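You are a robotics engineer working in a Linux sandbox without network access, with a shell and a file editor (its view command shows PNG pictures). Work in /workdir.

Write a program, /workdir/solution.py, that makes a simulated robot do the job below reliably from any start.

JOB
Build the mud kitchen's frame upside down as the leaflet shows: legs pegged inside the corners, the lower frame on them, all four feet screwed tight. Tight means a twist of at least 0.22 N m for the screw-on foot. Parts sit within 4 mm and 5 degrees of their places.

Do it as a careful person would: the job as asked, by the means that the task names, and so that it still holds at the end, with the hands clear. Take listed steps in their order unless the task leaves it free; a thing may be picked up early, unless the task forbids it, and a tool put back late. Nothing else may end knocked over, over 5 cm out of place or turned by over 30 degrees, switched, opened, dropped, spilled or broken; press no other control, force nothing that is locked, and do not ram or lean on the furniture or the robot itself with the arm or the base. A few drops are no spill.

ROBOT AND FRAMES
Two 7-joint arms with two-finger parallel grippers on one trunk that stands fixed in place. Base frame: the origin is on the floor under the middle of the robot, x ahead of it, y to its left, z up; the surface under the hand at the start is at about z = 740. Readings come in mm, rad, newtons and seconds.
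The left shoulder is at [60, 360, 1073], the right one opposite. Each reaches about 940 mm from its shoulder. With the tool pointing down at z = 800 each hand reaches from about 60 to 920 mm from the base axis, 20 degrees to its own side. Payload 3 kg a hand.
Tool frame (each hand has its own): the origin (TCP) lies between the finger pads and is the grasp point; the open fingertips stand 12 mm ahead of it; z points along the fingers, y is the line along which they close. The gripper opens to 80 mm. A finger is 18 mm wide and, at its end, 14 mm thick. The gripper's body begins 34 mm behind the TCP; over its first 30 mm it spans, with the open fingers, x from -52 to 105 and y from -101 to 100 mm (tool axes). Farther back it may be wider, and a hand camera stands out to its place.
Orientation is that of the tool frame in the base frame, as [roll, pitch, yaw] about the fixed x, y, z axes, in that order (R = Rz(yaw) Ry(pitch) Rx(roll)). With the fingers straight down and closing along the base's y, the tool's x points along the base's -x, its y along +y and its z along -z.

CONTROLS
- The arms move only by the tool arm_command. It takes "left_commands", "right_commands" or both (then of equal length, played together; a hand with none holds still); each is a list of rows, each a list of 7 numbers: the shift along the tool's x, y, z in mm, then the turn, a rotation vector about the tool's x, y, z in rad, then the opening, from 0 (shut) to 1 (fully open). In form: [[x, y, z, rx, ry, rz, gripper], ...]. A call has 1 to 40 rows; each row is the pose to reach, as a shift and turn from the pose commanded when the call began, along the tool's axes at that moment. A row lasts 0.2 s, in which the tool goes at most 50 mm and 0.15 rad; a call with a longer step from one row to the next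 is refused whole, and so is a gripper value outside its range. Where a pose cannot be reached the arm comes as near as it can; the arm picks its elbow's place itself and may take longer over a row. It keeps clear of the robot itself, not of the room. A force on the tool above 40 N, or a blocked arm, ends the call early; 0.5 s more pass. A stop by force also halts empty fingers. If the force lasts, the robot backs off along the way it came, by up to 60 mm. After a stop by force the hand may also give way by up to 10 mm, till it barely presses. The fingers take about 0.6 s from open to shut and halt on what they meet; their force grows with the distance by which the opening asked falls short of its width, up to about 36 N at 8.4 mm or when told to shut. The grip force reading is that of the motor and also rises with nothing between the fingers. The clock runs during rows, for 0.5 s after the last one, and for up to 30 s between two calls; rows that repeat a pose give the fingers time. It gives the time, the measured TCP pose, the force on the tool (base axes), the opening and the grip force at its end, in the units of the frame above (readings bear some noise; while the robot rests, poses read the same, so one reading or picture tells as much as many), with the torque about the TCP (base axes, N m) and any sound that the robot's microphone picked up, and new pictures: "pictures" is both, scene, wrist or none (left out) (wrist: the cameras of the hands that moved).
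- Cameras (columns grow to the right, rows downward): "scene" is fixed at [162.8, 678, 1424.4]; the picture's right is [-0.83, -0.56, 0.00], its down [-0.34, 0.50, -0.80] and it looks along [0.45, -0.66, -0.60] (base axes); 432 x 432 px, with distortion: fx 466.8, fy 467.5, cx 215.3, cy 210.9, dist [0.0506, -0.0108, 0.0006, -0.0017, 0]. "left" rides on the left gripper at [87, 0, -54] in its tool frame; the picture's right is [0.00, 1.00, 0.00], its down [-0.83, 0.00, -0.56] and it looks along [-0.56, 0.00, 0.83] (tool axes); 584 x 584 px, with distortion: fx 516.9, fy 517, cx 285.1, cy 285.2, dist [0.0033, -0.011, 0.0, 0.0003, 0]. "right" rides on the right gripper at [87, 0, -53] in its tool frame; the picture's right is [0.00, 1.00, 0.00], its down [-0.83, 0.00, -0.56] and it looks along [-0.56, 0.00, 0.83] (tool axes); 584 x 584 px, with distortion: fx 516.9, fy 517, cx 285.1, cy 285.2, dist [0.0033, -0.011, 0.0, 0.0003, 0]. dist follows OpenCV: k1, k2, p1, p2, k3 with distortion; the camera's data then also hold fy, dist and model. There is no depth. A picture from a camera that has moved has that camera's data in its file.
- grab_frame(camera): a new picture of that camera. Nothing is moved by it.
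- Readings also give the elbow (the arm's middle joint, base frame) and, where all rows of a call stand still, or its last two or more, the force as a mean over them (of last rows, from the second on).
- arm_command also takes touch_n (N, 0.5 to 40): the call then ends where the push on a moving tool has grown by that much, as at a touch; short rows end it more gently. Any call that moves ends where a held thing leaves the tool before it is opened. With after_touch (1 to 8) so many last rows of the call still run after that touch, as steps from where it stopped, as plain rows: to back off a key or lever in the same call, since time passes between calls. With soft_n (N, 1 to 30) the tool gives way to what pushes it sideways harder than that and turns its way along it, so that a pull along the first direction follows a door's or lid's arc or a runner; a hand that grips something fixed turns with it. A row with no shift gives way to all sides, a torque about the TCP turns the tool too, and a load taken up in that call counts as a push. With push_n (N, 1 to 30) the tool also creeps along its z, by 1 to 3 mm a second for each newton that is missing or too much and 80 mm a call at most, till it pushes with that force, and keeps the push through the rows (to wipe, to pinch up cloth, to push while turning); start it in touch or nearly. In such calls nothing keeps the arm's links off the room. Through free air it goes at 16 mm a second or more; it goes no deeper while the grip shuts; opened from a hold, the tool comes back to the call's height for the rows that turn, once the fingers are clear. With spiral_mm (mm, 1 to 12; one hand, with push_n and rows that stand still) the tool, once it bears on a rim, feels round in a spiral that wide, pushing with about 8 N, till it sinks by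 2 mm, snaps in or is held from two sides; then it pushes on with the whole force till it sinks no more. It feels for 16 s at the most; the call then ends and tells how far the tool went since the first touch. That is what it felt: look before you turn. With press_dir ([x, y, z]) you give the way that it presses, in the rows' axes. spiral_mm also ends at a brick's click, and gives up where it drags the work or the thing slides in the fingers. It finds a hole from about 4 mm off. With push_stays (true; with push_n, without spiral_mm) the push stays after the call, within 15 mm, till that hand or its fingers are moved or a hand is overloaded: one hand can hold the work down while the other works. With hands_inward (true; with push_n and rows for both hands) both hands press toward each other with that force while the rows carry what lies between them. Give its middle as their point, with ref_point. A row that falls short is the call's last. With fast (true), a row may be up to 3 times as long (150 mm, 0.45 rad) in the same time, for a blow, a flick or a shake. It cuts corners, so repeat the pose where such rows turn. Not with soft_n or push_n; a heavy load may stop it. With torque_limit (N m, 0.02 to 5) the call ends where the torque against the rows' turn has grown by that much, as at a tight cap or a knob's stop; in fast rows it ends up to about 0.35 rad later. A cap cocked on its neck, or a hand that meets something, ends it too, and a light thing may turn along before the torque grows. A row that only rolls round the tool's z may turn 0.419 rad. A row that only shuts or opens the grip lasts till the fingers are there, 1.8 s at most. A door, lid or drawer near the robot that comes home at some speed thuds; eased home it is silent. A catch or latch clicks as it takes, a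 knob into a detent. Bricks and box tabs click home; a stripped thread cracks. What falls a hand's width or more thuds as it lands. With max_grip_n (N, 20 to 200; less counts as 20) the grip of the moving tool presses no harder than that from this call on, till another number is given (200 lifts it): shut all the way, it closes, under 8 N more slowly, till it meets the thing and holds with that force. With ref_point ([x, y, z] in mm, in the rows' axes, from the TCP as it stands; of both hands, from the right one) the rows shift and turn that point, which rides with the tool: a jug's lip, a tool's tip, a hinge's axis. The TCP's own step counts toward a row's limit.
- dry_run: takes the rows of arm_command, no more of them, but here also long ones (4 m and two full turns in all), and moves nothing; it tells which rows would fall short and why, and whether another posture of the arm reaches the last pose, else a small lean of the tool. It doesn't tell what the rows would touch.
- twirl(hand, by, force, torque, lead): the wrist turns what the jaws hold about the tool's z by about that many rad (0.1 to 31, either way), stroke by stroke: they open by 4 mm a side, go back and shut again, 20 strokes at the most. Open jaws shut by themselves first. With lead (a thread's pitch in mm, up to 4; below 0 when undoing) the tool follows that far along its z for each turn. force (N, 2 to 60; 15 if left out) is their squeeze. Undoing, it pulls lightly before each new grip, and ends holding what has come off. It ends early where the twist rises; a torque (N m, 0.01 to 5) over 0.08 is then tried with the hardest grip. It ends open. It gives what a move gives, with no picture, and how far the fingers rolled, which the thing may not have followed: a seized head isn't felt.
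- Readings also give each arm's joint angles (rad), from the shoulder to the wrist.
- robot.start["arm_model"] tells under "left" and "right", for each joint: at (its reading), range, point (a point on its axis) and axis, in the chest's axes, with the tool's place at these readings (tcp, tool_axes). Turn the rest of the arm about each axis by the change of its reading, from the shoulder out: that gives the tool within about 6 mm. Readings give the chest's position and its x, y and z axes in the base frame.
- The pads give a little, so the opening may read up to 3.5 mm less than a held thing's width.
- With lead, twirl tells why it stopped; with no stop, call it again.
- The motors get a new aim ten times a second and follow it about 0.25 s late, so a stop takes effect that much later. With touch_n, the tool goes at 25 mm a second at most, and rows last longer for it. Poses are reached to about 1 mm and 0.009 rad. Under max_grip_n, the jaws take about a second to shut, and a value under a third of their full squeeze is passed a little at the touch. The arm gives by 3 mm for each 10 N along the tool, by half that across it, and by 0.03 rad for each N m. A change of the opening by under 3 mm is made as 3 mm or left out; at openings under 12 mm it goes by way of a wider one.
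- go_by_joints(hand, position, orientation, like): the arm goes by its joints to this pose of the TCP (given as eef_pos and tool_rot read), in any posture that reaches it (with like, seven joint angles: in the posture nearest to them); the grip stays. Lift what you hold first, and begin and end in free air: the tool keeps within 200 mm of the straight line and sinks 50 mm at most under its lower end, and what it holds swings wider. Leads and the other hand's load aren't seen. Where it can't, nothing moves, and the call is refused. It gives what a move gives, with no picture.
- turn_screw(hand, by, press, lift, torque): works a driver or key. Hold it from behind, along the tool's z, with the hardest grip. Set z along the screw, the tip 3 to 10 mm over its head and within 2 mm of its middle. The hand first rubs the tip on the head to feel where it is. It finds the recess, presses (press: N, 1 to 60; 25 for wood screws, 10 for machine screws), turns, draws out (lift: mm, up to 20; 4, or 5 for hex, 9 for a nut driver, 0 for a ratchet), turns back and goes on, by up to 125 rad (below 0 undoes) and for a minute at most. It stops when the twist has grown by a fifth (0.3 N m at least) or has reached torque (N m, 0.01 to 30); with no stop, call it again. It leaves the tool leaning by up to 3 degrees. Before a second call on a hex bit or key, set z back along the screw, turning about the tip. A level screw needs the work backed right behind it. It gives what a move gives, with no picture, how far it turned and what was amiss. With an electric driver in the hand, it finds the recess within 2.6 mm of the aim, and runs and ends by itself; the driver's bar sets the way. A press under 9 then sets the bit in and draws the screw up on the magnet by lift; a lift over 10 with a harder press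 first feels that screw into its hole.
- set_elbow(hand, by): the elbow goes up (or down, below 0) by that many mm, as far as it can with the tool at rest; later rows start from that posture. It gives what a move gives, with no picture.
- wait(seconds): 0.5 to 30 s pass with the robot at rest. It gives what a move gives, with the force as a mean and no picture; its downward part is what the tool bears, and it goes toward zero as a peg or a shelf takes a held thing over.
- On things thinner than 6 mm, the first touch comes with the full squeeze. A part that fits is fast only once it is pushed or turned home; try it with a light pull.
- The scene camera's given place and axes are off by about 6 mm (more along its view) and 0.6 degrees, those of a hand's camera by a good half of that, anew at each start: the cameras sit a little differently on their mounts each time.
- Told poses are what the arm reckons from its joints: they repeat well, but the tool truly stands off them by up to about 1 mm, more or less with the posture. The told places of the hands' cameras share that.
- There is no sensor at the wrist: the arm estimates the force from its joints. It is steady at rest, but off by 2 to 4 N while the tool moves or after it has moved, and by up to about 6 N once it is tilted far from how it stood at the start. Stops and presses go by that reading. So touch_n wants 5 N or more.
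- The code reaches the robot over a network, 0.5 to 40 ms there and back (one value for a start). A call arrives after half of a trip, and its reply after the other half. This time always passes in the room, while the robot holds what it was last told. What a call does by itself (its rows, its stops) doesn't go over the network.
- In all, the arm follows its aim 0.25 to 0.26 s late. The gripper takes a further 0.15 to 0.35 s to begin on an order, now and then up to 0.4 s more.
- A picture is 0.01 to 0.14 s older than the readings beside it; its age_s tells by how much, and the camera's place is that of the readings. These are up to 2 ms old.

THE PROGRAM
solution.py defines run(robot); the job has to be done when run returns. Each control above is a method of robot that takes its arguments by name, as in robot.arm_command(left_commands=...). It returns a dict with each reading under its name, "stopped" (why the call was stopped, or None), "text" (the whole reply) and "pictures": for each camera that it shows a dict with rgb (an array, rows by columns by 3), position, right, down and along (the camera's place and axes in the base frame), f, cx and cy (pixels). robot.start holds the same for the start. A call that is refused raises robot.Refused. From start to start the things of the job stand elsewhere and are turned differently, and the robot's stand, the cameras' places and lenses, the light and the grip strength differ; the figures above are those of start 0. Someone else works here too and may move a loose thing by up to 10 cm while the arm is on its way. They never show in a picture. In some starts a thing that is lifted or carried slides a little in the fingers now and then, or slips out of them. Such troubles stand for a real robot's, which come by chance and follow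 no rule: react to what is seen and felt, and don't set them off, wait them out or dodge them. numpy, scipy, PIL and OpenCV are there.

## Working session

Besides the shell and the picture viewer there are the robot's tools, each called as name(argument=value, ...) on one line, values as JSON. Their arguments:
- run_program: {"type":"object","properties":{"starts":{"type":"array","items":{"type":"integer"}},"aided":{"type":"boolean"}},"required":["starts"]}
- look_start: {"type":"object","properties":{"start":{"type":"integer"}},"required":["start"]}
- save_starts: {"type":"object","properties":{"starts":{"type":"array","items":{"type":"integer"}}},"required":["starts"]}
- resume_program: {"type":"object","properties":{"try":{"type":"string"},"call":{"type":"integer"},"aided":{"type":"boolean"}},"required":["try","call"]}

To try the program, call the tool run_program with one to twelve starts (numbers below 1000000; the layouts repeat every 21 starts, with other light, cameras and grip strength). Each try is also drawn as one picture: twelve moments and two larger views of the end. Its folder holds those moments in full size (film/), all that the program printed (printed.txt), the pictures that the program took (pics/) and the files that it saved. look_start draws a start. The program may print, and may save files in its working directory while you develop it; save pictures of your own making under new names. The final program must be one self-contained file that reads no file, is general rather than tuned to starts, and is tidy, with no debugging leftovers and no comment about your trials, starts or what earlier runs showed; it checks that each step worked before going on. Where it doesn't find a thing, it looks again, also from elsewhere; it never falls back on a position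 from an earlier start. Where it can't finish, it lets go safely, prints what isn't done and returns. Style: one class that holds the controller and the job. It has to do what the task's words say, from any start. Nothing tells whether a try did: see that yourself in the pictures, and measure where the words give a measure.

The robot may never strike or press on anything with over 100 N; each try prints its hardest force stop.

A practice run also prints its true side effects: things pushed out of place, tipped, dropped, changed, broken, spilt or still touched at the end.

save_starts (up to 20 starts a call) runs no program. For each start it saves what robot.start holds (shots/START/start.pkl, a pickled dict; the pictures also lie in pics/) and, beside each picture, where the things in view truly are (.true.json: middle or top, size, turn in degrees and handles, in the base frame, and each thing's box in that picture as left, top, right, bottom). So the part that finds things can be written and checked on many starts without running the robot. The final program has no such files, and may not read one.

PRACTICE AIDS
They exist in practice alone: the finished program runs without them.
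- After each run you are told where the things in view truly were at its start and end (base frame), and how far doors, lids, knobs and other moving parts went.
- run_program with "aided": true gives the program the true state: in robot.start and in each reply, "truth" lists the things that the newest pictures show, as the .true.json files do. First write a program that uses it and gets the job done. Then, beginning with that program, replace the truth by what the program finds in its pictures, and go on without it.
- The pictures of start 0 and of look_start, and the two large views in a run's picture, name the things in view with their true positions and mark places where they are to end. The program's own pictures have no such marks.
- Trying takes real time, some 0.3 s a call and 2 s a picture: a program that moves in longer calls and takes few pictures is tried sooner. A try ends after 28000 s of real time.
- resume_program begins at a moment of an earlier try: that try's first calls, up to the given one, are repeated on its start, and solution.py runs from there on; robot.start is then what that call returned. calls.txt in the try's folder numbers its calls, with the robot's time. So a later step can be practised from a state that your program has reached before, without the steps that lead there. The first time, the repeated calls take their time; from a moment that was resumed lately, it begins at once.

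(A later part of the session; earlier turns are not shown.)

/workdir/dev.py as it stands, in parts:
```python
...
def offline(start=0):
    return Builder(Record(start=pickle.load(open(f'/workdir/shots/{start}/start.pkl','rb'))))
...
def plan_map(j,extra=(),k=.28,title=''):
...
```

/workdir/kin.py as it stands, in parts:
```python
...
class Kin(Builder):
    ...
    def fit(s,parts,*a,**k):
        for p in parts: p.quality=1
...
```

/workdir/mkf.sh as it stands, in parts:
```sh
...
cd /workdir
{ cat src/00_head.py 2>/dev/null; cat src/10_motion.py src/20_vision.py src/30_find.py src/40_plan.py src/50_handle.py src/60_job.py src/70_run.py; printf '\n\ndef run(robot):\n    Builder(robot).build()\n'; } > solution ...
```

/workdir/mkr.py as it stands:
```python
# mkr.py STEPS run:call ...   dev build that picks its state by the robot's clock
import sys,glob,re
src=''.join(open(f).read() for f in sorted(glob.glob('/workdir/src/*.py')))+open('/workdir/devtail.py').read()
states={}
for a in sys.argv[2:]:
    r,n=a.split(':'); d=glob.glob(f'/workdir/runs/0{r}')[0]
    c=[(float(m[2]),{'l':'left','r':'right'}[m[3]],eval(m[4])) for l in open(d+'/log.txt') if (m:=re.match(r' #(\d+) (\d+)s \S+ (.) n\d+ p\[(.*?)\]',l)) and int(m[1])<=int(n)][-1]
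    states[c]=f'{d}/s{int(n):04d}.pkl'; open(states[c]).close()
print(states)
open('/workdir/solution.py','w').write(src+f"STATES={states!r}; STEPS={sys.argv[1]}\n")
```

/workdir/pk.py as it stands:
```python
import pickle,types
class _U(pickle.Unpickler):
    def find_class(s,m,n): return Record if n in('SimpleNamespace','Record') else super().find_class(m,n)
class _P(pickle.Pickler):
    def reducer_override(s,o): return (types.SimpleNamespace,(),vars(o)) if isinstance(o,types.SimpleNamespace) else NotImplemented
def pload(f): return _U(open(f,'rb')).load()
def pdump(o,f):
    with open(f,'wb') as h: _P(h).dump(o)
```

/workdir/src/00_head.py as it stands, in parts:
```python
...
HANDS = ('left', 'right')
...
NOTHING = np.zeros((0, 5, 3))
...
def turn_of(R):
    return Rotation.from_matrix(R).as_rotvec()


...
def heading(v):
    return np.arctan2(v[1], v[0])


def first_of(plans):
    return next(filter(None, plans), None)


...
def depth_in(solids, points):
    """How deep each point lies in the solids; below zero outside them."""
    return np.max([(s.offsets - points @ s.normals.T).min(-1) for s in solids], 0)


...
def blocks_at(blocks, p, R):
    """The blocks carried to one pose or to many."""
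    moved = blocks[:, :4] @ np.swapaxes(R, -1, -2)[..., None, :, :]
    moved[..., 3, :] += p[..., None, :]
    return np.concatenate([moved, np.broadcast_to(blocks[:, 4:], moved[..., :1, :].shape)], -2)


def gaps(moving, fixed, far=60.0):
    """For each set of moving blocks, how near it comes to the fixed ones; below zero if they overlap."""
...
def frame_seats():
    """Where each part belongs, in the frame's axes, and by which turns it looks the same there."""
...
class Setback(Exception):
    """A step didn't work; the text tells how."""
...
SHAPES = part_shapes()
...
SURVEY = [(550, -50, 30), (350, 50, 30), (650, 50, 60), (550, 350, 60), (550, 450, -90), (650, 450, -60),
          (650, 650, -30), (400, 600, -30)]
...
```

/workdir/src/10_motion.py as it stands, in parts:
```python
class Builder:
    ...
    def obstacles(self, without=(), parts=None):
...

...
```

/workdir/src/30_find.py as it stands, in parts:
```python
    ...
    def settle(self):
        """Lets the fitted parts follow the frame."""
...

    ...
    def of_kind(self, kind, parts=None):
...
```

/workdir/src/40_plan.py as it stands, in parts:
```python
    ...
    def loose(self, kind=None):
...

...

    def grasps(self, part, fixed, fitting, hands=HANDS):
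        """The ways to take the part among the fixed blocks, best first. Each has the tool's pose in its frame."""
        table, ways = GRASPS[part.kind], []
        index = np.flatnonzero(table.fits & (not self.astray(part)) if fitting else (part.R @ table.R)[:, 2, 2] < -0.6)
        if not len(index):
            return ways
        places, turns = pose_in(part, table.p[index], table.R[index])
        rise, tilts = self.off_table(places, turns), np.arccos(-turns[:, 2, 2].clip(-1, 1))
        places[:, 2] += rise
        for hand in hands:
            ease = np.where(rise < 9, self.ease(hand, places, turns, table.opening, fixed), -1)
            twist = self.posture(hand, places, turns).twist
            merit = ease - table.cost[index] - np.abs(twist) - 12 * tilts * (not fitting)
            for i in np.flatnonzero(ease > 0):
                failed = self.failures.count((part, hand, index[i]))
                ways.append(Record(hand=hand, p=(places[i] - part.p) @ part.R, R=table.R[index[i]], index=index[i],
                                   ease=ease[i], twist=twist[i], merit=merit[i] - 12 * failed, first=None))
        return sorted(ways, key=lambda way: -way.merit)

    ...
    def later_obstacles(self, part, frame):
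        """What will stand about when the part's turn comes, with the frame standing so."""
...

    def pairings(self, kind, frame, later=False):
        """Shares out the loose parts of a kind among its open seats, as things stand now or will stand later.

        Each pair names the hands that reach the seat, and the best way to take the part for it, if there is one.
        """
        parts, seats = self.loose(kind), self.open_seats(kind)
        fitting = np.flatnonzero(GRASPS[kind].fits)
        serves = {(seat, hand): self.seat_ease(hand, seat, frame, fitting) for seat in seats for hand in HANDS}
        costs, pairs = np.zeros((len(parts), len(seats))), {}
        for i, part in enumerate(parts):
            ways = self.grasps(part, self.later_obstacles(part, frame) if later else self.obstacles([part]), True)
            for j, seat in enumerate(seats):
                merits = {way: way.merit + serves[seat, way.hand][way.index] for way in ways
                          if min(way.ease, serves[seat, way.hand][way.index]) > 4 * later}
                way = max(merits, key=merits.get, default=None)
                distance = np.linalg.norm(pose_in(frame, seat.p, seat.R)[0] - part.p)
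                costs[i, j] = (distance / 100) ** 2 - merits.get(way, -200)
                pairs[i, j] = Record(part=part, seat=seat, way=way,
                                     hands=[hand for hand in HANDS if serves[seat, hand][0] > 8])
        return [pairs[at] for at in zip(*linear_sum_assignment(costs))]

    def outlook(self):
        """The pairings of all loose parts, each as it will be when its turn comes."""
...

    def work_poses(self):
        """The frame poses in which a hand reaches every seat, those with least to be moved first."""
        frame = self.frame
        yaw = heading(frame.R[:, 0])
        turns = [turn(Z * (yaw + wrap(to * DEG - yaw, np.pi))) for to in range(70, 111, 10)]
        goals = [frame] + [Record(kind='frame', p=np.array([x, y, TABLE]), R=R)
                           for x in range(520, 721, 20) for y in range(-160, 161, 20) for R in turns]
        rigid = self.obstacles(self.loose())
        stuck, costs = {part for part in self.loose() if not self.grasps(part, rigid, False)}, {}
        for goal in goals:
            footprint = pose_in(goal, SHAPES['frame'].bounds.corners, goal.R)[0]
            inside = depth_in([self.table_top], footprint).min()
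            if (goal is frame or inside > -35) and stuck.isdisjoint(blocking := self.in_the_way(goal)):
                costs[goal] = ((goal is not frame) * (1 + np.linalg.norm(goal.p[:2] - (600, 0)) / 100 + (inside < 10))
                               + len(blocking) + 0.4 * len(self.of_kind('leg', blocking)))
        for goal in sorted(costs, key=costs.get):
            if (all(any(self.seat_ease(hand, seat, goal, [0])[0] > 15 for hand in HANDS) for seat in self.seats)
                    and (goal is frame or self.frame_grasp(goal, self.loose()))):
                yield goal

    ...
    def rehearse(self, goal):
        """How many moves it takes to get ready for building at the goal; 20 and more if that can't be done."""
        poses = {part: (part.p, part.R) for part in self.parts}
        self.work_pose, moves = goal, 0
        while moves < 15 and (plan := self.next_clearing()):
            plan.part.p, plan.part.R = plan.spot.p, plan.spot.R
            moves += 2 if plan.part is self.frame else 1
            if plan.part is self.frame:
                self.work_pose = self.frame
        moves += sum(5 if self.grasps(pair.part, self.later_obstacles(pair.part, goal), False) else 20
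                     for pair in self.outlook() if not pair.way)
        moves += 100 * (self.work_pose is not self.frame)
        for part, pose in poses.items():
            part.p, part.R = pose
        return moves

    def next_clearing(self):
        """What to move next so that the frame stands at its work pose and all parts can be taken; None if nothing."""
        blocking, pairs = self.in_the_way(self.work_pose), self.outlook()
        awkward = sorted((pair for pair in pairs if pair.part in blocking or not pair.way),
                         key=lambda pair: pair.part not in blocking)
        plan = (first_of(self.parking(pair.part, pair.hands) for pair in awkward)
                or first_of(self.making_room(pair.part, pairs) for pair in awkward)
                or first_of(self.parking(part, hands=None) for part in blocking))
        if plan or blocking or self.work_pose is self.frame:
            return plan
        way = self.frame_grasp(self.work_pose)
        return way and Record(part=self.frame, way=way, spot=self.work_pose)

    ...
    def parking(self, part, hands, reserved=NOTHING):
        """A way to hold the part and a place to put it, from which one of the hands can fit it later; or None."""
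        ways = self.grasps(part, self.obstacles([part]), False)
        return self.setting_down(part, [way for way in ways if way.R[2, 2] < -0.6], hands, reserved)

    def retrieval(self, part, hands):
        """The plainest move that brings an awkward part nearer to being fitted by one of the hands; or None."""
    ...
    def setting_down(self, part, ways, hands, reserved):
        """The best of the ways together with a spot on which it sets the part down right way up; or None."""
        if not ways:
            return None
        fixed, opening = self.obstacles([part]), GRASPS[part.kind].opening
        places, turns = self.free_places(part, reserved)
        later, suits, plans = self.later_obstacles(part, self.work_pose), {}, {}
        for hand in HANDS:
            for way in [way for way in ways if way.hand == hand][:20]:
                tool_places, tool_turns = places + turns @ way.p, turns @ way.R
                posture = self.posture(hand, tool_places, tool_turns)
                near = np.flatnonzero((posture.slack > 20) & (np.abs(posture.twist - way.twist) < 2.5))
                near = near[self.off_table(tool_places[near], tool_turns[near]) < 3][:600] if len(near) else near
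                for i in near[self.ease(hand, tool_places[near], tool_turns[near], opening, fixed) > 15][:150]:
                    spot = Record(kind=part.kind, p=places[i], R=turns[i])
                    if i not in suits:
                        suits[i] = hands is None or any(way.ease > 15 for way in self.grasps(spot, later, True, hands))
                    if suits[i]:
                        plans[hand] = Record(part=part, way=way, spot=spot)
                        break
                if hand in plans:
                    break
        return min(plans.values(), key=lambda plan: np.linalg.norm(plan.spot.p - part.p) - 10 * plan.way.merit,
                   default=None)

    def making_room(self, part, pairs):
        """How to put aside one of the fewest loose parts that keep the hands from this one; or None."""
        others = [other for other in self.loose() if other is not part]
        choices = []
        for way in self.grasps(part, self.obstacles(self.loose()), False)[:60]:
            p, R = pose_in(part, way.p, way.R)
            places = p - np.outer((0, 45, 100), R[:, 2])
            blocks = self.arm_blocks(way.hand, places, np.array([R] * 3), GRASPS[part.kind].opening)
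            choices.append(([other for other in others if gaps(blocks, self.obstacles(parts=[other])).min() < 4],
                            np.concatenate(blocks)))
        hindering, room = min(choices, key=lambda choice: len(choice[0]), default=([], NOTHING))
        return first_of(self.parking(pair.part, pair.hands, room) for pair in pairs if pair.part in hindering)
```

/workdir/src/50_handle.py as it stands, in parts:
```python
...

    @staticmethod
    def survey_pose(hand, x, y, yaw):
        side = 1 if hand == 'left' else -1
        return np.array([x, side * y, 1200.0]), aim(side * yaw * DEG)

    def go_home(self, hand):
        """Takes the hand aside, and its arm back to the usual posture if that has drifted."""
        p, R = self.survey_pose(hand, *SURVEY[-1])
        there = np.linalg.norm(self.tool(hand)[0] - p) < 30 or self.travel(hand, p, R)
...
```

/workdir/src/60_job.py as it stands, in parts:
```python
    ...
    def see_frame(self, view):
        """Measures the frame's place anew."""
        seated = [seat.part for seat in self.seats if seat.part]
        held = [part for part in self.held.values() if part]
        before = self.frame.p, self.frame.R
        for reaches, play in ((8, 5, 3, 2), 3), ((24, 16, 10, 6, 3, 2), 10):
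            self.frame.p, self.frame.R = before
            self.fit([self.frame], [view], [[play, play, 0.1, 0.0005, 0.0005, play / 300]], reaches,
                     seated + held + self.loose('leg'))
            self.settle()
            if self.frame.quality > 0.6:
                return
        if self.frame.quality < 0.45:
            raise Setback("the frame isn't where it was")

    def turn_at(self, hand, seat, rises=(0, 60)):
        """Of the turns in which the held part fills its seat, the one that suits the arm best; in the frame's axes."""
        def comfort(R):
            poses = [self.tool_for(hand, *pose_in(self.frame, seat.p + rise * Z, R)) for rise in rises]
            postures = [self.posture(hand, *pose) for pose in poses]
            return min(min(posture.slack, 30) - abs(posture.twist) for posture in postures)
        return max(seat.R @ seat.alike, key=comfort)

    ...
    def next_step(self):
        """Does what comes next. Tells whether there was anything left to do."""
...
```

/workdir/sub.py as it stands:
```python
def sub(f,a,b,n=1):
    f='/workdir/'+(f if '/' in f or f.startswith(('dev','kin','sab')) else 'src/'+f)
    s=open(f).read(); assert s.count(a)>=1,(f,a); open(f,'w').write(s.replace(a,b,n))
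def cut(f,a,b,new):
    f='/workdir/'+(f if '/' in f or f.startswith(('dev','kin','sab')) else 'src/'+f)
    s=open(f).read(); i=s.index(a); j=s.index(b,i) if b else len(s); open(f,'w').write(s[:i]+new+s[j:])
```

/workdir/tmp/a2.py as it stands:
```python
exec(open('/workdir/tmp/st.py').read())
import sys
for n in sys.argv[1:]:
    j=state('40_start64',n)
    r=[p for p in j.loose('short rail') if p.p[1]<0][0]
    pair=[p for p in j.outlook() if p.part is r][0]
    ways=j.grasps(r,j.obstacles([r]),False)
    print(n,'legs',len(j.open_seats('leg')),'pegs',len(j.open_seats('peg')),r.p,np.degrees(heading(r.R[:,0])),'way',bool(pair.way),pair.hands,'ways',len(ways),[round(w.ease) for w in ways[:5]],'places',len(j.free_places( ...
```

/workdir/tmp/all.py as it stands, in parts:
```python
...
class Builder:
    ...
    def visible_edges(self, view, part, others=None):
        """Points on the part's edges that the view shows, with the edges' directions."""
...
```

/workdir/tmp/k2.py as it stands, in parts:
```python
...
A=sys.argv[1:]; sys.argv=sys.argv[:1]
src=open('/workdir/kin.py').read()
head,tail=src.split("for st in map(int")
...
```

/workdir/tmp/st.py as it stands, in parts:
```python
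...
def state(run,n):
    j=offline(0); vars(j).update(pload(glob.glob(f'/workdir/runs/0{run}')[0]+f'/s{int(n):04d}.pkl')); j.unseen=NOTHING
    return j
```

```bash
cd /workdir; cat kin.sh; cat kin.py | head -120; nproc
```

```text
export OMP_NUM_THREADS=1 OPENBLAS_NUM_THREADS=1; (python3 kin.py 0 1 2 3 4 5 6 7 8 9 > tmp/o1 2>&1 &  python3 kin.py 10 11 12 13 14 15 16 17 18 19 > tmp/o2 2>&1; wait); cat tmp/o1 tmp/o2
# planner-only dry simulation: moves succeed, pictures are skipped
exec(open('/workdir/dev.py').read()); exec(load_src())
import re,traceback
class Kin(Builder):
    log=''
    def follow(s,hand,places,turns,**o):
        s.rowsn+=len(places); sl=s.posture(hand,places,turns).slack.min()
        if sl<-3: s.log+=f' [slack {sl:.0f} {s.doing} {places[s.posture(hand,places,turns).slack.argmin()].round()} {s.posture(hand,places[-1],turns[-1]).twist:.1f} '+[x.name for x in traceback.extract_stack() if x.name in('push_peg','bring','hover','look_at','fit_peg','pick','put_down')][-1]+']'
        n=dict(s.now); n[hand+'_eef_pos']=places[-1]; n[hand+'_tool_rot']=Rotation.from_matrix(turns[-1]).as_euler('xyz'); n['stopped']=None
        n[hand+'_grip_width']=s.opening[hand] or (s.grip_width(s.attempt[0],turns[-1]) if s.attempt else 0); s.take(n)
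        if o.get('touch_n') in (5,6) and s.doing=='foot': return 'touch'
    def go(s,hand,p,R):
        s.goal=(hand,p,R); super().go(hand,p,R)
    def rehearse(s,g):
        c=super().rehearse(g); s.log+=f'{c},'; return c
    def look(s,h): s.looks+=1
    def go_home(s,h):
        s.now=dict(s.now); s.now[h+'_joint angles']=HOME_JOINTS; super().go_home(h)
    def recheck(s,*a): pass
    def see_frame(s,*a): pass
    def fit(s,parts,*a,**k):
        for p in parts: p.quality=1
    def roll(s,*a,**k): pass
    def stud_tip(s,v,e): return e
    def tighten(s,hand,seat): s.shift(hand,50*Z)
    def force(s,hand):
        s.k=-getattr(s,'k',-1); return Z*10*s.k
    def grip_foot(s,*a): pass
    def wind_back(s,*a): pass
    def pick(s,part,way):
        s.doing=part.kind; s.log+=f' {way.hand[0].upper()}{part.kind[:3]}'; s.src=part.p; tilt=np.degrees(np.arccos(np.clip(-(part.R@way.R)[2,2],-1,1)))
        if tilt>1 and part.kind!='peg': s.log+='/%.0f'%tilt
        super().pick(part,way)
    def put_down(s,h,spot): s.log+='(%.0f,%.0f>%.0f,%.0f)'%(*s.src[:2]/10,*spot.p[:2]/10); super().put_down(h,spot)
for st in map(int,sys.argv[1:] if __name__=="__main__" else []):
    j=found(st); j.__class__=Kin; j.frame=j.of_kind('frame')[0]; t0=time.time(); j.rowsn=j.looks=0; j.doing=''
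    try:
        for h in sorted(HANDS,key=lambda h:-abs(j.tool(h)[0][1]))*2: j.go_home(h)
        j.work_pose=j.frame
        for k in range(70):
            if not j.next_step(): break
    except Setback as e:
        j.log+=f' !!! {e} '+'>'.join(f.name for f in traceback.extract_tb(e.__traceback__)[2:])
        j.robot=None; j.now={k:v for k,v in j.now.items() if k!='pictures'}; pdump(vars(j),f'/workdir/tmp/kin{st}.pkl')
    j.log=re.sub(r'( [LR](peg|lon|sho)){8}',' ..',j.log)
    print(st,j.log,f'| {j.rowsn*.2:.0f}s {j.looks}pics cpu{time.time()-t0:.0f}',flush=True)
2
```

```bash
cd /workdir; cp tmp/o1 tmp/o1.old; cp tmp/o2 tmp/o2.old; python3 - <<'E'
from sub import *
sub('40_plan.py','''    def grasps(self, part, fixed, fitting, hands=HANDS):''','''    @staticmethod
    def covered(part, fixed):
        """Whether one of the fixed blocks overhangs the part, so that lifting it would take that along."""
        blocks = blocks_at(SHAPES[part.kind].blocks, part.p + np.outer((0, 12, 28), Z), np.array([part.R] * 3))
        room = gaps(blocks, fixed, 5)
        return room.min() < min(room[0], 3) - 2

    def grasps(self, part, fixed, fitting, hands=HANDS):''')
sub('40_plan.py','''        if not len(index):
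            return ways''','''        if not len(index) or self.covered(part, fixed):
            return ways''')
sub('40_plan.py','''        costs, pairs = np.zeros((len(parts), len(seats))), {}
''','''        for seat in seats:
            allowance = np.clip(9 - max(serves[seat, hand][0] for hand in HANDS), 0, 19)
            serves.update({(seat, hand): serves[seat, hand] + allowance for hand in HANDS})
        costs, pairs = np.zeros((len(parts), len(seats))), {}
''')
sub('40_plan.py','''        Each pair names the hands that reach the seat, and the best way to take the part for it, if there is one.
''','''        Each pair names the hands that reach the seat, and the best way to take the part for it, if there is one.
        Where no hand reaches a seat in comfort, the better one has to make do.
''')
sub('40_plan.py','''        moves += sum(5 if self.grasps(pair.part, self.later_obstacles(pair.part, goal), False) else 20
                     for pair in self.outlook() if not pair.way)
''','''        moves += sum(20 if self.shut_in(pair.part) else 5 for pair in self.outlook() if not pair.way)
''')
sub('40_plan.py','''                or first_of(self.parking(part, hands=None) for part in blocking))
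''','''                or first_of(self.parking(pair.part, hands=None) for pair in awkward
                            if pair.part in blocking or self.shut_in(pair.part)))
''')
sub('40_plan.py','''    def pairings(self, kind''','''    def shut_in(self, part):
        """Whether no hand could take the part in any way when its turn comes."""
        return not self.grasps(part, self.later_obstacles(part, self.work_pose), False)

    def pairings(self, kind''')
sub('40_plan.py','''                        suits[i] = hands is None or any(way.ease > 15 for way in self.grasps(spot, later, True, hands))
''','''                        retakes = self.grasps(spot, later, bool(hands), hands or HANDS)
                        suits[i] = any(retake.ease > 15 for retake in retakes)
''')
sub('40_plan.py','''        """A way to hold the part and a place to put it, from which one of the hands can fit it later; or None."""
''','''        """A way to hold the part and a place to put it, from which one of the hands can fit it later; or None.

        With no hands named, any place will do from which it can be taken again.
        """
''')
sub('40_plan.py','''            choices.append(([other for other in others if gaps(blocks, self.obstacles(parts=[other])).min() < 4],
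                            np.concatenate(blocks)))
''','''            hindering = [other for other, own in others.items() if gaps(blocks, own).min() < 4 or other in covering]
            choices.append((hindering, np.concatenate(blocks)))
''')
sub('40_plan.py','''        others = [other for other in self.loose() if other is not part]
        choices = []
''','''        others = {other: self.obstacles(parts=[other]) for other in self.loose() if other is not part}
        covering, choices = [other for other, own in others.items() if self.covered(part, own)], []
''')
cut('60_job.py','''        before = self.frame.p, self.frame.R
''','''    def turn_at''','''        others, (p, R) = seated + held + self.loose('leg'), (self.frame.p, self.frame.R)
        if len(self.visible_edges(view, self.frame, others)[0]) < 4:
            return
        for reaches, play in ((8, 5, 3, 2), 3), ((24, 16, 10, 6, 3, 2), 10):
            self.frame.p, self.frame.R = p, R
            self.fit([self.frame], [view], [[play, play, 0.1, 0.0005, 0.0005, play / 300]], reaches, others)
            self.settle()
            if self.frame.quality > 0.6:
                return
        moved = np.linalg.norm(self.frame.p - p) + 180 * np.linalg.norm(turn_of(R.T @ self.frame.R))
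        if self.frame.quality < 0.45 or moved > 6:
            raise Setback("the frame isn't where it was")

''')
sub('60_job.py','"""Measures the frame\'s place anew."""','"""Measures the frame\'s place anew, if the view shows the frame."""')
E
python3 tmp/a2.py 174 189; time sh kin.sh | cut -c1-420
```

```text
174 legs 4 pegs 4 [ 666.06 -321.88  748.85] 1.0752182823050025 way False ['right'] ways 51 [30, 30, 30, 30, 30] places 270 park False False
189 legs 4 pegs 4 [ 666.06 -321.88  748.85] 1.0752182823050025 way False ['right'] ways 51 [30, 30, 30, 30, 30] places 138 park False False
0 5,24,23,4, Lleg(70,10>75,36) Lfoo(78,14>75,45) Rfra(68,-17>68,-8) Rleg Lleg/15 Lleg Rleg .. Rfoo Lfoo Rfoo Lfoo | 325s 92pics cpu20
1 17,12,24,18, Lleg(69,15>69,48) Lpeg(58,26>57,54) Rfoo/30(52,-11>57,-42) Lfoo/15(64,25>63,36) Lleg(72,28>75,54) Llon/15(94,42>84,45) Rleg(76,-20>63,-39) Rleg(78,-27>81,-48) Rfoo/30(83,-19>72,-54) Lfra/15(75,-1>60,4) Lsho/15(84,17>66,63) Rleg Lleg Lleg Rleg .. Rfoo Rfoo Lfoo Lfoo | 419s 124pics cpu76
2 6,6,6,6, Rfoo/30(61,-16>69,-27) Rfoo/30(80,-11>81,-27) Lfoo(60,28>57,36) Lfoo/15(57,36>57,60) Rfra(63,8>62,6) Lleg Lleg Lleg Rleg .. Rfoo Lfoo Lfoo Rfoo | 355s 100pics cpu26
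3 7,7,7,6, Rfoo/15(89,-35>69,-57) Lfoo/30(72,17>72,42) Lleg/15(81,16>69,18) Lleg/45(94,19>84,15) Lfra(67,-10>64,-6) Lleg/15 Lleg Rleg Rleg .. Rfoo Rfoo Lfoo Lfoo | 350s 100pics cpu30
4 7,6,9,8, Rleg/15(80,-12>84,-45) Lsho(70,17>78,36) Rfoo/15(73,-25>69,-45) Rfoo/15(52,11>48,12) Lfra(56,-6>66,4) Rleg/15 Rleg Lleg Lleg .. Rfoo Rfoo Lfoo Lfoo | 362s 100pics cpu34
5 4,6,5,6, Lfoo(72,31>72,33) Lfoo/15(86,27>81,33) Rfoo/15(84,-10>78,-39) Rfoo/15(82,-16>72,-54) Lleg/30 Lleg/15 Rleg Rleg .. Lfoo Rfoo Rfoo Lfoo | 340s 96pics cpu25
6 22,4,5,25, Rfoo/15(72,-24>75,-33) Lfra(65,4>60,0) Lfoo/30(86,4>63,30) Rleg/30 Lleg/30 Lleg Rleg .. Rfoo Lfoo Lfoo Lfoo | 327s 92pics cpu18
7 7,7,7,9, Rleg(61,-16>63,-27) Rfoo/15(46,-14>48,-21) Lfoo/30(79,31>81,36) Rleg(75,-13>81,-39) Rfoo/15(85,-18>81,-48) Lfra(62,7>60,2) Rleg Lleg Rleg Lleg .. Rfoo Rfoo Lfoo Lfoo | 371s 104pics cpu35
8 23,6,8,25, Rfoo/30(79,-27>78,-54) Lleg(77,34>78,57) Lfoo/30(77,27>78,33) Rfra(63,1>60,0) Lfoo/30(82,-0>66,57) Lleg Rleg Lleg Rleg .. Rfoo Rfoo Lfoo Lfoo | 364s 100pics cpu27
9 6,8,130,7, Rpeg(50,-26>51,-27) Rfoo(72,-24>72,-33) Lfoo/30(41,-14>57,33) Lfoo/30(40,16>45,42) Lleg(63,25>72,48) Lfoo/30(76,26>66,30) Lleg/15 Rleg Lleg Rleg .. Rfoo Lfoo Lfoo Lfoo | 374s 104pics cpu47
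10 6,8,7,11, Lfoo(59,12>60,15) Rfoo/30(86,-49>81,-51) Rfoo/15(42,2>54,18) Rpeg(49,19>48,21) Rleg(77,-34>72,-51) Rfoo/15(77,-29>66,-57) Rleg Rleg Lleg Lleg .. Lfoo Lfoo Rfoo Rfoo | 360s 104pics cpu41
11 3,6,6,6, Lfoo/30(66,18>66,24) Rleg(71,-31>54,-36) Rfoo(77,-30>81,-42) Rleg/15 Lleg/15 Rleg Rleg .. Lfoo Lfoo Rfoo Rfoo | 319s 92pics cpu29
12 24,5,24,23, Lfoo(64,29>63,57) Rfra(59,-1>60,0) Lleg/45(83,1>78,-15) Lfoo/30(83,7>81,54) Rleg/15 Lleg Rleg Lleg .. Lfoo Rfoo Lfoo Rfoo | 353s 96pics cpu26
13 10,14,13,14, Lpeg(45,24>54,33) Rleg/15(80,-1>60,-24) Rfoo/15(82,-9>81,-48) Lleg(81,19>81,30) Lfoo/15(82,9>57,45) Lleg Lleg Rleg Rleg .. Rfoo Lfoo Lfoo Rfoo/30(84,-20>81,-27) Rfoo | 374s 104pics cpu42
14 4,7,8,6, Rleg/45(94,-31>84,-48) Rfoo/30(69,-31>72,-42) Rleg(81,-31>78,-42) Rfoo(82,-20>78,-60) Rleg/15 Lleg/30 Lleg/15 Rleg .. Rfoo Rfoo Lfoo Lfoo | 350s 96pics cpu25
15 3,6,5,11, Lpeg(56,15>54,18) Lfoo/15(70,13>78,27) Lfoo/15(85,22>81,18) Rleg/15 Lleg/15 Rleg/15 Lleg .. Rfoo Lfoo Lfoo Rfoo | 325s 92pics cpu35
16 2,4,4,5, Rleg(49,15>42,3) Lfoo(78,6>78,21) Lleg Rleg Rleg Rleg Lpeg Lpeg Rpeg Rpeg [slack -3 peg [ 403. -292.  868.] -1.9 bring] Rlon Llon Lsho Rsho Lfoo Lfoo Rfoo Rfoo | 308s 88pics cpu23
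17 6,5,6,5, Lleg(64,15>72,21) Rfoo(55,-29>72,-39) Rfoo(64,-35>72,-48) Lfra(65,-6>60,-6) Lleg Rleg Lleg Rleg .. Rfoo Rfoo Lfoo Lfoo | 329s 96pics cpu25
18 7,7,5,4, Lpeg(54,14>51,33) Rpeg(48,22>48,24) Lfra(65,-12>56,-2) Rleg/15 Lleg Lleg Rleg .. Rfoo Lfoo Lfoo Rfoo | 342s 92pics cpu26
19 3,5,4,3, Lfoo/15(59,22>48,48) Lfra(60,-4>60,0) Rleg Lleg Rleg Lleg .. Rfoo Rfoo Lfoo Lfoo | 323s 88pics cpu18
real	5m38.749s
user	9m7.729s
sys	0m2.274s
```

```bash
cd /workdir; cat dev.py | head -70; ls shots | sort -n | tr '\n' ' '; ls runs | tr '\n' ' ' | cut -c1-3000
```

```text
import glob,pickle,json,numpy as np,cv2,sys,time
np.set_printoptions(precision=2,suppress=True,linewidth=160)
def draw(J,view,parts,scale=2,others=None,reach=2):
    im=cv2.resize(view.rgb[:,:,::-1],None,fx=scale,fy=scale,interpolation=cv2.INTER_CUBIC)
    for part in parts:
        m=J.match_edges(view,part,reach,others)
        if not len(m.points): continue
        w,e=J.edge_errors(m); px=J.project(view,w)[0]
        for q,ee,ww in zip(px,e,m.weight):
            c=(255,0,0) if ww<.1 else (0,255,0) if abs(ee)<.6 else (0,255,255) if abs(ee)<1.2 else (0,0,255)
            q=((q+.5)*scale-.5)*16
            cv2.circle(im,(int(q[0]),int(q[1])),int(14*max(1,scale*.6)),c,-1,cv2.LINE_AA,4)
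    return im
def grid(ims,out,cols=3):
    ims=list(ims)
    while len(ims)%cols: ims.append(np.zeros_like(ims[0]))
    cv2.imwrite(out,np.vstack([np.hstack(ims[i:i+cols]) for i in range(0,len(ims),cols)]))
def load_src(): 
    return ''.join(open(f).read() for f in sorted(glob.glob('/workdir/src/*.py')))
def offline(start=0):
    return Builder(Record(start=pickle.load(open(f'/workdir/shots/{start}/start.pkl','rb'))))
def load_view(j,path):
    rec,parts,mount=pload(path)
    v=Record(**rec); v.rgb=cv2.imdecode(v.rgb,1); v.image=cv2.GaussianBlur(v.rgb,(0,0),.6); v.labels=None
    j.parts=[Record(**p) for p in parts]; j.mount=mount
    return v

def survey_dir(s): return [d for d in sorted(glob.glob(f'/workdir/runs/0[12][019]_start{s}')) if int(d.split('/')[-1][:3]) in (19,20,21)][0]
def survey(s):
    j=offline(s); d=survey_dir(s)
    views=[load_view(j,f) for f in sorted(glob.glob(d+'/v*.pkl'))]
    j.parts=[]; j.mount={h:np.zeros(6) for h in HANDS}
    return j,views,pickle.load(open(d+'/truth.pkl','rb'))[0]
def found(s):
    j=offline(s); j.parts,j.mount,j.table_top,off,j.table_tint=pload(f'/workdir/tmp/found{s}.pkl'); j.unseen=NOTHING; return j
def plan_map(j,extra=(),k=.28,title=''):
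    im=np.full((int(900*k),int(1600*k),3),40,np.uint8)
    def poly(P,c,fill=True):
        q=cv2.convexHull(np.c_[(750-P[:,1])*k,(1230-P[:,0])*k].round().astype(np.int32))
        cv2.fillConvexPoly(im,q,c) if fill else cv2.polylines(im,[q],True,c,1)
    poly(j.table_top.corners,(70,110,70))
    col={'frame':(90,150,200),'leg':(0,255,255),'peg':(0,0,255),'foot':(0,0,0),'leaflet':(220,220,220)}
    for p in j.parts:
        for so in (SHAPES[p.kind].solids if p.kind=='peg' else [SHAPES[p.kind].bounds]): poly(so.corners@p.R.T+p.p,col.get(p.kind,(160,210,240)))
    for p in extra: poly(SHAPES[p.kind].bounds.corners@p.R.T+p.p,(255,0,255),False)
    cv2.putText(im,title,(3,18),0,.55,(255,255,255),1)
    return im
exec(open('/workdir/pk.py').read())
0 1 2 3 4 5 6 7 8 9 10 11 12 13 14 15 16 17 18 19 002_start1 003_start0 004_start0 005_start0 006_start0 007_start0 008_start0 009_start0 010_start0 011_start0 012_start0 013_start0 014_start0 015_start0 016_start0 017_start0 018_start18 018_start2 018_start7 019_start0 019_start1 019_start3 020_start10 020_start11 020_start2 020_start4 020_start5 020_start6 020_start7 020_start8 020_start9 021_start12 021_start13 021_start14 021_start15 021_start16 021_start17 021_start18 021_start19 022_start0 022_start11 022_start5 023_start1 023_start2 023_start3 023_start4 023_start6 023_start7 023_start8 023_start9 024_start7 025_start7 026_start7 027_start7 028_start21 028_start26 028_start31 028_start32 028_start33 028_start34 028_start35 028_start36 028_start37 028_start38 028_start39 028_start40 029_start42 029_start43 029_start44 029_start45 029_start46 029_start47 029_start48 029_start49 029_start50 029_start51 029_start52 029_start53 030_start54 030_start55 030_start56 030_start57 031_start36 032_start37 033_start57 034_start51 035_start50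 036_start43 037_start50 038_start46 039_start50 040_start58 040_start59 040_start60 040_start61 040_start63 040_start64 040_start65 040_start66 040_start67 040_start68 040_start69 040_start70 
```

```bash
cd /workdir; cat > kin2.py <<'E'
# planner-only dry simulation from the first state of real runs
__name__='x'
exec(open('/workdir/kin.py').read())
import os
def first_state(run):
    d=glob.glob(f'/workdir/runs/0{run}')[0]; f=sorted(glob.glob(d+'/s*.pkl'))[0]
    j=offline(0); now=j.now; vars(j).update(pload(f)); j.unseen=NOTHING; j.now=dict(now)
    for h in HANDS:
        p,R=j.survey_pose(h,*SURVEY[-1]); j.now[h+'_eef_pos']=p; j.now[h+'_tool_rot']=Rotation.from_matrix(R).as_euler('xyz')
    j.seats=frame_seats(); return j
if len(sys.argv)>1 and sys.argv[0].endswith('kin2.py'):
  for run in sys.argv[1:]:
    j=first_state(run); j.__class__=Kin; t0=time.time(); j.rowsn=j.looks=0; j.doing=''
    try:
        for k in range(70):
            if not j.next_step(): break
    except Setback as e:
        j.log+=f' !!! {e} '+'>'.join(f.name for f in traceback.extract_tb(e.__traceback__)[2:])
    j.log=re.sub(r'( [LR](peg|lon|sho)){8}',' ..',j.log)
    print(run,int(run.split('start')[1])%21,j.log,f'| {j.rowsn*.2:.0f}s cpu{time.time()-t0:.0f}',flush=True)
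E
export OMP_NUM_THREADS=1 OPENBLAS_NUM_THREADS=1; python3 kin2.py 40_start64 & python3 kin2.py 29_start43; wait; for d in runs/0{28,29,30,40}_*; do echo -n "${d:5} L$(( ${d##*start} % 21 )): "; grep REHEARSE $d/log.txt | awk '{print $NF}' | tr '\n' ' '; echo; done
```

```text
40_start64 1  Rleg(78,-27>78,-51) Lleg(69,15>72,45) Rleg(76,-20>69,-54) Rpeg(56,-22>57,-42) Rfoo/15(84,-19>69,-39) Lpeg(58,26>57,21) Rpeg(66,-25>57,30) Lleg(72,28>63,48) Llon/15(94,42>84,42) Lfra/15(75,-1>68,-6) Lsho/15(84,17>57,54) Rleg Rfoo/15(52,-11>81,-48) Lleg Rleg Lleg ../15(63,-32>63,-45) Rsho Rfoo Lfoo Lfoo Rfoo | 463s cpu24
29_start43 1 11,11,11,10, Rleg(76,-20>78,-51) Rpeg(55,-22>57,-33) Lpeg(58,26>57,24) Lleg(72,28>69,45) Llon/15(94,42>84,42) Rleg(78,-27>63,-39) Rfoo/30(84,-19>69,-54) Lfra/15(75,-1>60,-4) Lsho(84,17>66,54) Rleg Lleg Rleg !!! a leg is missing fit_next | 148s cpu34
028_start21 L0: 4 24 23 4 
028_start26 L5: 4 6 5 6 0 2 2 2 
028_start31 L10: 25 6 28 7 
028_start32 L11: 3 6 6 6 
028_start33 L12: 24 5 24 23 
028_start34 L13: 7 11 10 31 26 69 30 50 31 32 50 30 14 
028_start35 L14: 45 7 7 6 
028_start36 L15: 2 6 4 6 
028_start37 L16: 2 4 4 5 
028_start38 L17: 6 5 6 5 
028_start39 L18: 5 7 5 6 
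028_start40 L19: 3 4 4 3 
029_start42 L0: 4 24 23 4 23 23 6 5 
029_start43 L1: 17 13 53 32 32 51 33 
029_start44 L2: 25 25 145 6 
029_start45 L3: 8 9 6 6 27 27 26 26 26 26 26 26 26 26 26 26 26 27 26 26 32 28 27 26 26 30 31 26 33 
029_start46 L4: 7 6 8 8 6 5 7 4 
029_start47 L5: 4 6 5 6 82 182 182 182 182 168 184 168 167 168 182 184 184 168 167 169 169 185 168 169 184 186 169 186 169 
029_start48 L6: 23 23 25 25 25 25 24 5 53 54 55 55 36 55 36 54 55 56 55 55 55 36 36 38 56 55 56 60 38 38 38 38 56 
029_start49 L7: 7 7 7 9 35 36 51 35 51 31 53 37 35 33 34 34 38 32 38 53 51 149 50 53 51 52 36 52 32 
029_start50 L8: 23 6 8 25 28 10 12 30 
029_start51 L9: 6 7 130 7 23 25 24 24 43 25 145 25 26 26 24 24 24 23 23 23 26 24 24 25 25 25 25 26 24 
029_start52 L10: 5 6 7 8 29 30 31 31 31 30 31 32 32 33 33 32 33 32 52 32 35 32 33 32 32 33 33 33 32 
029_start53 L11: 3 6 6 6 43 
030_start54 L12: 24 5 24 23 
030_start55 L13: 7 11 10 11 
030_start56 L14: 45 7 7 6 
030_start57 L15: 2 6 4 6 
040_start58 L16: 2 4 4 5 
040_start59 L17: 5 6 5 6 3 4 3 5 
040_start60 L18: 7 7 5 4 
040_start61 L19: 3 5 4 3 
040_start63 L0: 4 24 23 4 
040_start64 L1: 53 52 60 57 52 37 58 57 230 47 77 158 169 
040_start65 L2: 6 6 6 6 
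040_start66 L3: 8 6 6 6 
040_start67 L4: 7 6 9 8 
040_start68 L5: 4 6 5 6 0 2 2 2 
040_start69 L6: 23 25 25 25 6 0 3 4 3 
040_start70 L7: 7 8 11 7 7 7 9 9 6 7 8 7 
```

```bash
cd /workdir; sed -i 's/j.seats=frame_seats(); return j/j.seats=frame_seats(); j.sited=False; j.work_pose=j.frame; return j/' kin2.py; ls runs/029_start43/s*.pkl | head -3; grep LOOSE runs/029_start43/log.txt | head -17; cat > tmp/a3.py <<'E'
import sys
sys.argv=['x']
exec(open('/workdir/kin2.py').read())
ims=[]
for run in '40_start64',:
    j=first_state(run)
    print(j.frame.p,np.degrees(heading(j.frame.R[:,0])),j.shoulder,j.of_kind('leaflet')[0].p)
    rigid=j.obstacles(j.loose())
    print('stuck',[(p.kind,p.p) for p in j.loose() if not j.grasps(p,rigid,False)])
    print([(w.hand,round(w.ease),w.index) for w in j.grasps(j.frame,j.obstacles([j.frame,*j.loose()]),False)])
    G=list(j.work_poses()); print(len(G),[(g.p[0],g.p[1],round(np.degrees(heading(g.R[:,0])))) for g in G][:200])
    ims.append(plan_map(j,k=.6))
cv2.imwrite('/workdir/tmp/a.png',np.vstack(ims))
E
python3 tmp/a3.py | sed 's/np.float64//g'
```

```text
runs/029_start43/s0088.pkl
runs/029_start43/s0187.pkl
   LOOSE long rail [ 699.62 -444.64  749.01] up [ 0. -0.  1.] q0.89
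   LOOSE long rail [943.23 415.24 748.96] up [ 0. -0.  1.] q0.91
   LOOSE leg [716.55 277.24 739.98] up [-0. -0.  1.] q0.90
   LOOSE leg [687.88 146.61 739.95] up [ 0. -0.  1.] q0.87
   LOOSE leg [ 782.89 -270.72  739.98] up [-0. -0.  1.] q0.86
   LOOSE leg [ 757.08 -197.17  740.03] up [ 0. -0.  1.] q0.84
   LOOSE short rail [ 664.85 -322.24  748.89] up [-0.  0.  1.] q0.94
   LOOSE short rail [843.06 170.19 748.92] up [0. 0. 1.] q0.93
   LOOSE peg [ 655.34 -253.34  750.8 ] up [0. 0. 1.] q0.79
   LOOSE peg [ 554.04 -224.21  750.69] up [0. 0. 1.] q0.78
   LOOSE peg [583.82 264.07 750.56] up [-0. -0.  1.] q0.84
   LOOSE peg [575.33 390.46 750.66] up [-0. -0.  1.] q0.82
   LOOSE foot [ 520.31 -109.17  740.01] up [0. 0. 1.] q0.92
   LOOSE foot [ 835.51 -190.9   740.02] up [-0.  0.  1.] q0.94
   LOOSE foot [641.63 254.21 740.13] up [ 0. -0.  1.] q0.94
   LOOSE foot [688.5  346.06 740.1 ] up [ 0. -0.  1.] q0.94
   LOOSE long rail [ 699.64 -444.81  748.97] up [-0. -0.  1.] q0.87
[750.94 -11.9  739.81] 0.5776839797128478 {'left': array([  59.9,  360. , 1073. ]), 'right': array([  59.9, -360. , 1073. ])} [1079.16   60.65  740.19]
stuck [('short rail', array([842.9 , 170.21, 749.02]))]
[('left', 30, np.int64(5)), ('right', 30, np.int64(3)), ('right', 22, np.int64(0)), ('right', 18, np.int64(4)), ('left', 11, np.int64(1)), ('left', 1, np.int64(2))]
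44 [((660.0), (-40.0), 90), ((680.0), (-40.0), 90), ((680.0), (-60.0), 90), ((620.0), (-40.0), 90), ((640.0), (-20.0), 80), ((680.0), (-80.0), 90), ((640.0), (-40.0), 80), ((640.0), (-40.0), 90), ((620.0), (-60.0), 90), ((640.0), (-60.0), 80), ((640.0), (-60.0), -80), ((660.0), (-40.0), 80), ((620.0), (-80.0), 90), ((640.0), (-80.0), 80), ((620.0), (-100.0), 90), ((660.0), (-60.0), 90), ((660.0), (-80.0), 90), ((680.0), (-60.0), -80), ((680.0), (-80.0), -80), ((660.0), (-100.0), 90), ((640.0), (-60.0), 90), ((620.0), (-120.0), 90), ((660.0), (-60.0), -80), ((640.0), (-80.0), 90), ((640.0), (-80.0), -80), ((660.0), (-80.0), -80), ((620.0), (-140.0), 90), ((640.0), (-100.0), 90), ((640.0), (-100.0), -80), ((620.0), (-160.0), 90), ((680.0), (-100.0), -80), ((660.0), (-120.0), 90), ((680.0), (-120.0), -80), ((680.0), (-140.0), -80), ((660.0), (-100.0), -80), ((640.0), (-120.0), 90), ((640.0), (-120.0), -80), ((660.0), (-120.0), -80), ((640.0), (-140.0), 90), ((640.0), (-140.0), -80), ((660.0), (-140.0), -80), ((640.0), (-160.0), 90), ((640.0), (-160.0), -80), ((660.0), (-160.0), -80)]
```

View /workdir/tmp/a.png

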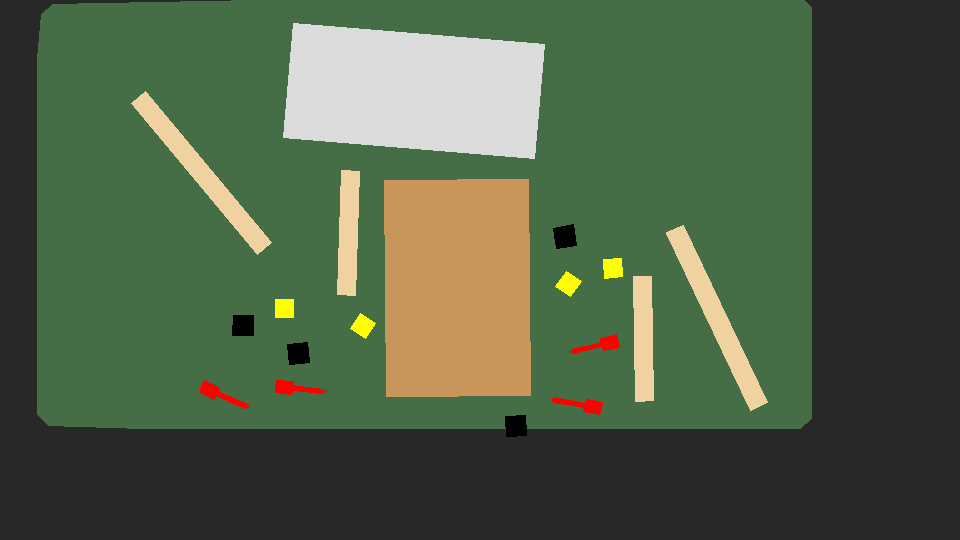

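```bash
cd /workdir; python3 - <<'E'
import json,glob
for f in sorted(glob.glob('/workdir/shots/1/pics/*true.json'))[:1]:
    d=json.load(open(f)); print(str(d)[:900])
E
cat > tmp/a4.py <<'E'
import sys
sys.argv=['x']
exec(open('/workdir/kin2.py').read())
for d in sorted(glob.glob('/workdir/runs/0[234][0389]_*')):
    if not glob.glob(d+'/s*.pkl'): continue
    try: s=pload(sorted(glob.glob(d+'/s*.pkl'))[0]); t=s['table_top']
    except Exception as e: continue
    xs=np.arange(300,700,1.); e=[xs[np.argmax(depth_in([t],np.c_[xs,np.full(len(xs),y),np.full(len(xs),740)])>0)] for y in (-200,0,200)]
    print(d[14:],int(d.split('start')[1])%21,e)
E
python3 tmp/a4.py | sed 's/np.float64//g' | sort -k2,2n | awk '{printf "%s  ", $0; if (NR%2==0) print ""}'
```

```text
{'time_s': 0.0, 'things': [{'name': 'upturned top frame', 'centre': [750.0, -12.0, 773.0], 'size': [360.0, 240.0, 66.0], 'yaw': 0.0, 'tilt': 0, 'foot_top_z': [740.0, 806.0], 'box': [-16, -13, 181, 448]}, {'name': 'pine leg', 'centre': [688.0, 146.0, 839.0], 'size': [30.0, 30.0, 199.0], 'yaw': 56.0, 'tilt': 0, 'foot_top_z': [740.0, 939.0], 'box': [103, 140, 221, 341]}, {'name': 'red locking peg', 'centre': [570.0, 377.0, 751.0], 'size': [22.0, 22.0, 83.0], 'yaw': -38.0, 'tilt': 90, 'foot_top_z': [740.0, 762.0], 'box': [523, -16, 586, 36]}, {'name': 'pine leg', 'centre': [783.0, -271.0, 839.0], 'size': [30.0, 30.0, 199.0], 'yaw': -88.0, 'tilt': 0, 'foot_top_z': [740.0, 939.0]}, {'name': 'red locking peg', 'centre': [557.0, -210.0, 751.0], 'size': [22.0, 22.0, 83.0], 'yaw': -25.0, 'tilt': 90, 'foot_top_z': [740.0, 762.0]}, {'name': 'pine leg', 'centre': [757.0, -197.0, 839.0], 'size': [30.0
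028_start21 0 [(410.0), (412.0), (413.0)]  029_start42 0 [(415.0), (415.0), (415.0)]  
040_start63 0 [(409.0), (409.0), (409.0)]  023_start1 1 [(511.0), (511.0), (511.0)]  
029_start43 1 [(511.0), (512.0), (513.0)]  040_start64 1 [(517.0), (517.0), (517.0)]  
023_start2 2 [(415.0), (415.0), (415.0)]  040_start65 2 [(410.0), (411.0), (412.0)]  
023_start3 3 [(410.0), (411.0), (412.0)]  029_start45 3 [(411.0), (409.0), (409.0)]  
040_start66 3 [(415.0), (415.0), (415.0)]  023_start4 4 [(361.0), (361.0), (361.0)]  
029_start46 4 [(362.0), (363.0), (364.0)]  038_start46 4 [(362.0), (363.0), (364.0)]  
040_start67 4 [(361.0), (361.0), (361.0)]  028_start26 5 [(411.0), (410.0), (409.0)]  
029_start47 5 [(411.0), (410.0), (409.0)]  040_start68 5 [(415.0), (415.0), (415.0)]  
023_start6 6 [(463.0), (463.0), (463.0)]  029_start48 6 [(463.0), (463.0), (463.0)]  
040_start69 6 [(463.0), (463.0), (463.0)]  023_start7 7 [(361.0), (361.0), (365.0)]  
029_start49 7 [(361.0), (361.0), (361.0)]  040_start70 7 [(363.0), (361.0), (361.0)]  
023_start8 8 [(409.0), (411.0), (412.0)]  029_start50 8 [(409.0), (409.0), (409.0)]  
039_start50 8 [(409.0), (409.0), (409.0)]  023_start9 9 [(361.0), (361.0), (361.0)]  
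029_start51 9 [(361.0), (361.0), (362.0)]  028_start31 10 [(363.0), (361.0), (362.0)]  
029_start52 10 [(367.0), (367.0), (367.0)]  028_start32 11 [(361.0), (361.0), (362.0)]  
029_start53 11 [(364.0), (362.0), (361.0)]  028_start33 12 [(415.0), (415.0), (417.0)]  
030_start54 12 [(415.0), (415.0), (415.0)]  028_start34 13 [(415.0), (415.0), (415.0)]  
030_start55 13 [(412.0), (410.0), (409.0)]  028_start35 14 [(410.0), (411.0), (412.0)]  
030_start56 14 [(409.0), (409.0), (409.0)]  028_start36 15 [(409.0), (410.0), (412.0)]  
030_start57 15 [(411.0), (413.0), (416.0)]  033_start57 15 [(411.0), (413.0), (416.0)]  
028_start37 16 [(355.0), (355.0), (355.0)]  040_start58 16 [(357.0), (358.0), (359.0)]  
028_start38 17 [(415.0), (415.0), (415.0)]  040_start59 17 [(409.0), (410.0), (412.0)]  
028_start39 18 [(415.0), (415.0), (415.0)]  040_start60 18 [(410.0), (411.0), (412.0)]  
028_start40 19 [(362.0), (363.0), (364.0)]  040_start61 19 [(363.0), (361.0), (361.0)]  
```

```bash
cd /workdir; python3 - <<'E'
from sub import *
sub('40_plan.py','inside > -35','inside > -45')
E
export OMP_NUM_THREADS=1 OPENBLAS_NUM_THREADS=1; python3 kin2.py 40_start64 40_start69 28_start35 & python3 kin2.py 30_start55 40_start63 28_start31 40_start65; wait
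```

```text
30_start55 13 7,11,10,11, Lpeg(45,24>45,27) Rleg(70,-22>69,-48) Rfoo/15(84,-20>81,-27) Rleg/15(80,-1>57,-21) Rfoo/15(82,-9>72,-27) Lleg(81,19>81,30) Lfoo/15(83,9>57,45) Lleg Lleg Rleg Rleg .. Rfoo Lfoo Rfoo Lfoo | 356s cpu41
40_start63 0 5,24,23,4, Lleg(70,10>45,-3) Lfoo(78,14>78,36) Rfra(68,-17>68,-8) Rleg Lleg/15 Rleg Lleg .. Rfoo Rfoo Lfoo Lfoo | 320s cpu20
40_start64 1 17,13,39,18, Lleg(69,15>69,48) Lpeg(58,26>57,54) Rfoo/30(52,-11>57,-42) Lfoo/15(64,25>63,36) Lpeg(58,39>57,42) Lleg(72,28>63,42) Llon/15(94,42>84,45) Rleg(78,-27>81,-48) Rleg(76,-20>66,-39) Rfoo/30(84,-19>72,-54) Lfra/15(75,-1>60,4) Lsho/15(84,17>66,60) Rleg Lleg Rleg Lleg .. Rfoo Rfoo Lfoo Lfoo | 433s cpu62
40_start69 6 23,7,25,6, Rfoo/15(72,-24>75,-30) Rlon/15(83,-39>69,-51) Lfoo/15(76,30>78,60) Lfra(66,4>64,2) Lfoo/30(86,4>69,63) Rleg/30 Lleg/30 Lleg Rleg .. Rfoo Lfoo Lfoo Lfoo | 356s cpu22
28_start31 10 6,6,9,8, Rfoo/15(86,-50>81,-51) Lfoo(59,12>60,15) Lfoo/15(42,2>54,18) Lfoo(54,18>45,36) Rleg(77,-35>72,-51) Rfoo/15(77,-29>42,-60) Rleg Rleg Lleg Lleg .. Rfoo Lfoo Lfoo Rfoo | 356s cpu36
28_start35 14 6,7,7,6, Rleg/45(94,-31>84,-48) Rfoo/30(69,-31>54,-48) Rfoo/15(43,12>54,24) Lfoo(54,24>54,48) Rleg(80,-31>78,-42) Rfoo(82,-20>75,-57) Rleg/15 Lleg/30 Lleg/15 Rleg .. Rfoo Rfoo Lfoo Lfoo | 357s cpu34
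40_start65 2 6,6,6,6, Rfoo/30(61,-16>69,-27) Rfoo/30(80,-12>81,-27) Lfoo(60,28>57,36) Lfoo/15(57,36>57,60) Rfra(63,8>62,6) Lleg Lleg Lleg Rleg Rpeg Rpeg Lpeg Lpeg Rlon Llon/1 Lsho Rsho Rfoo Rfoo Lfoo Lfoo | 343s cpu28
```

```bash
cd /workdir; for s in 65 59 69; do grep STATE runs/040_start$s/log.txt | awk '{print $2}' | tr '\n' ' '; echo; done; python3 mkr.py 2 40_start65:480 40_start63:116; awk 'length>120' src/*.py
```

```text
34 34 49 64 80 95 111 127 129 144 146 161 163 179 181 198 204 221 227 245 251 268 274 286 322 347 373 375 403 405 443 445 478 480 634 803 
34 34 49 56 92 92 107 122 137 139 155 157 172 174 190 192 210 216 233 239 257 263 280 286 313 315 343 345 378 380 412 414 453 472 627 795 
34 34 49 65 80 96 113 123 168 168 183 185 201 203 218 220 236 238 255 261 279 285 302 308 327 333 362 364 392 394 426 428 459 461 502 522 563 596 637 670 711 744 777 777 
{(696.0, 'right', (600.6, -100.1, 1107.5)): '/workdir/runs/040_start65/s0480.pkl', (190.0, 'left', (729.4, 98.5, 1049.1)): '/workdir/runs/040_start63/s0116.pkl'}
```

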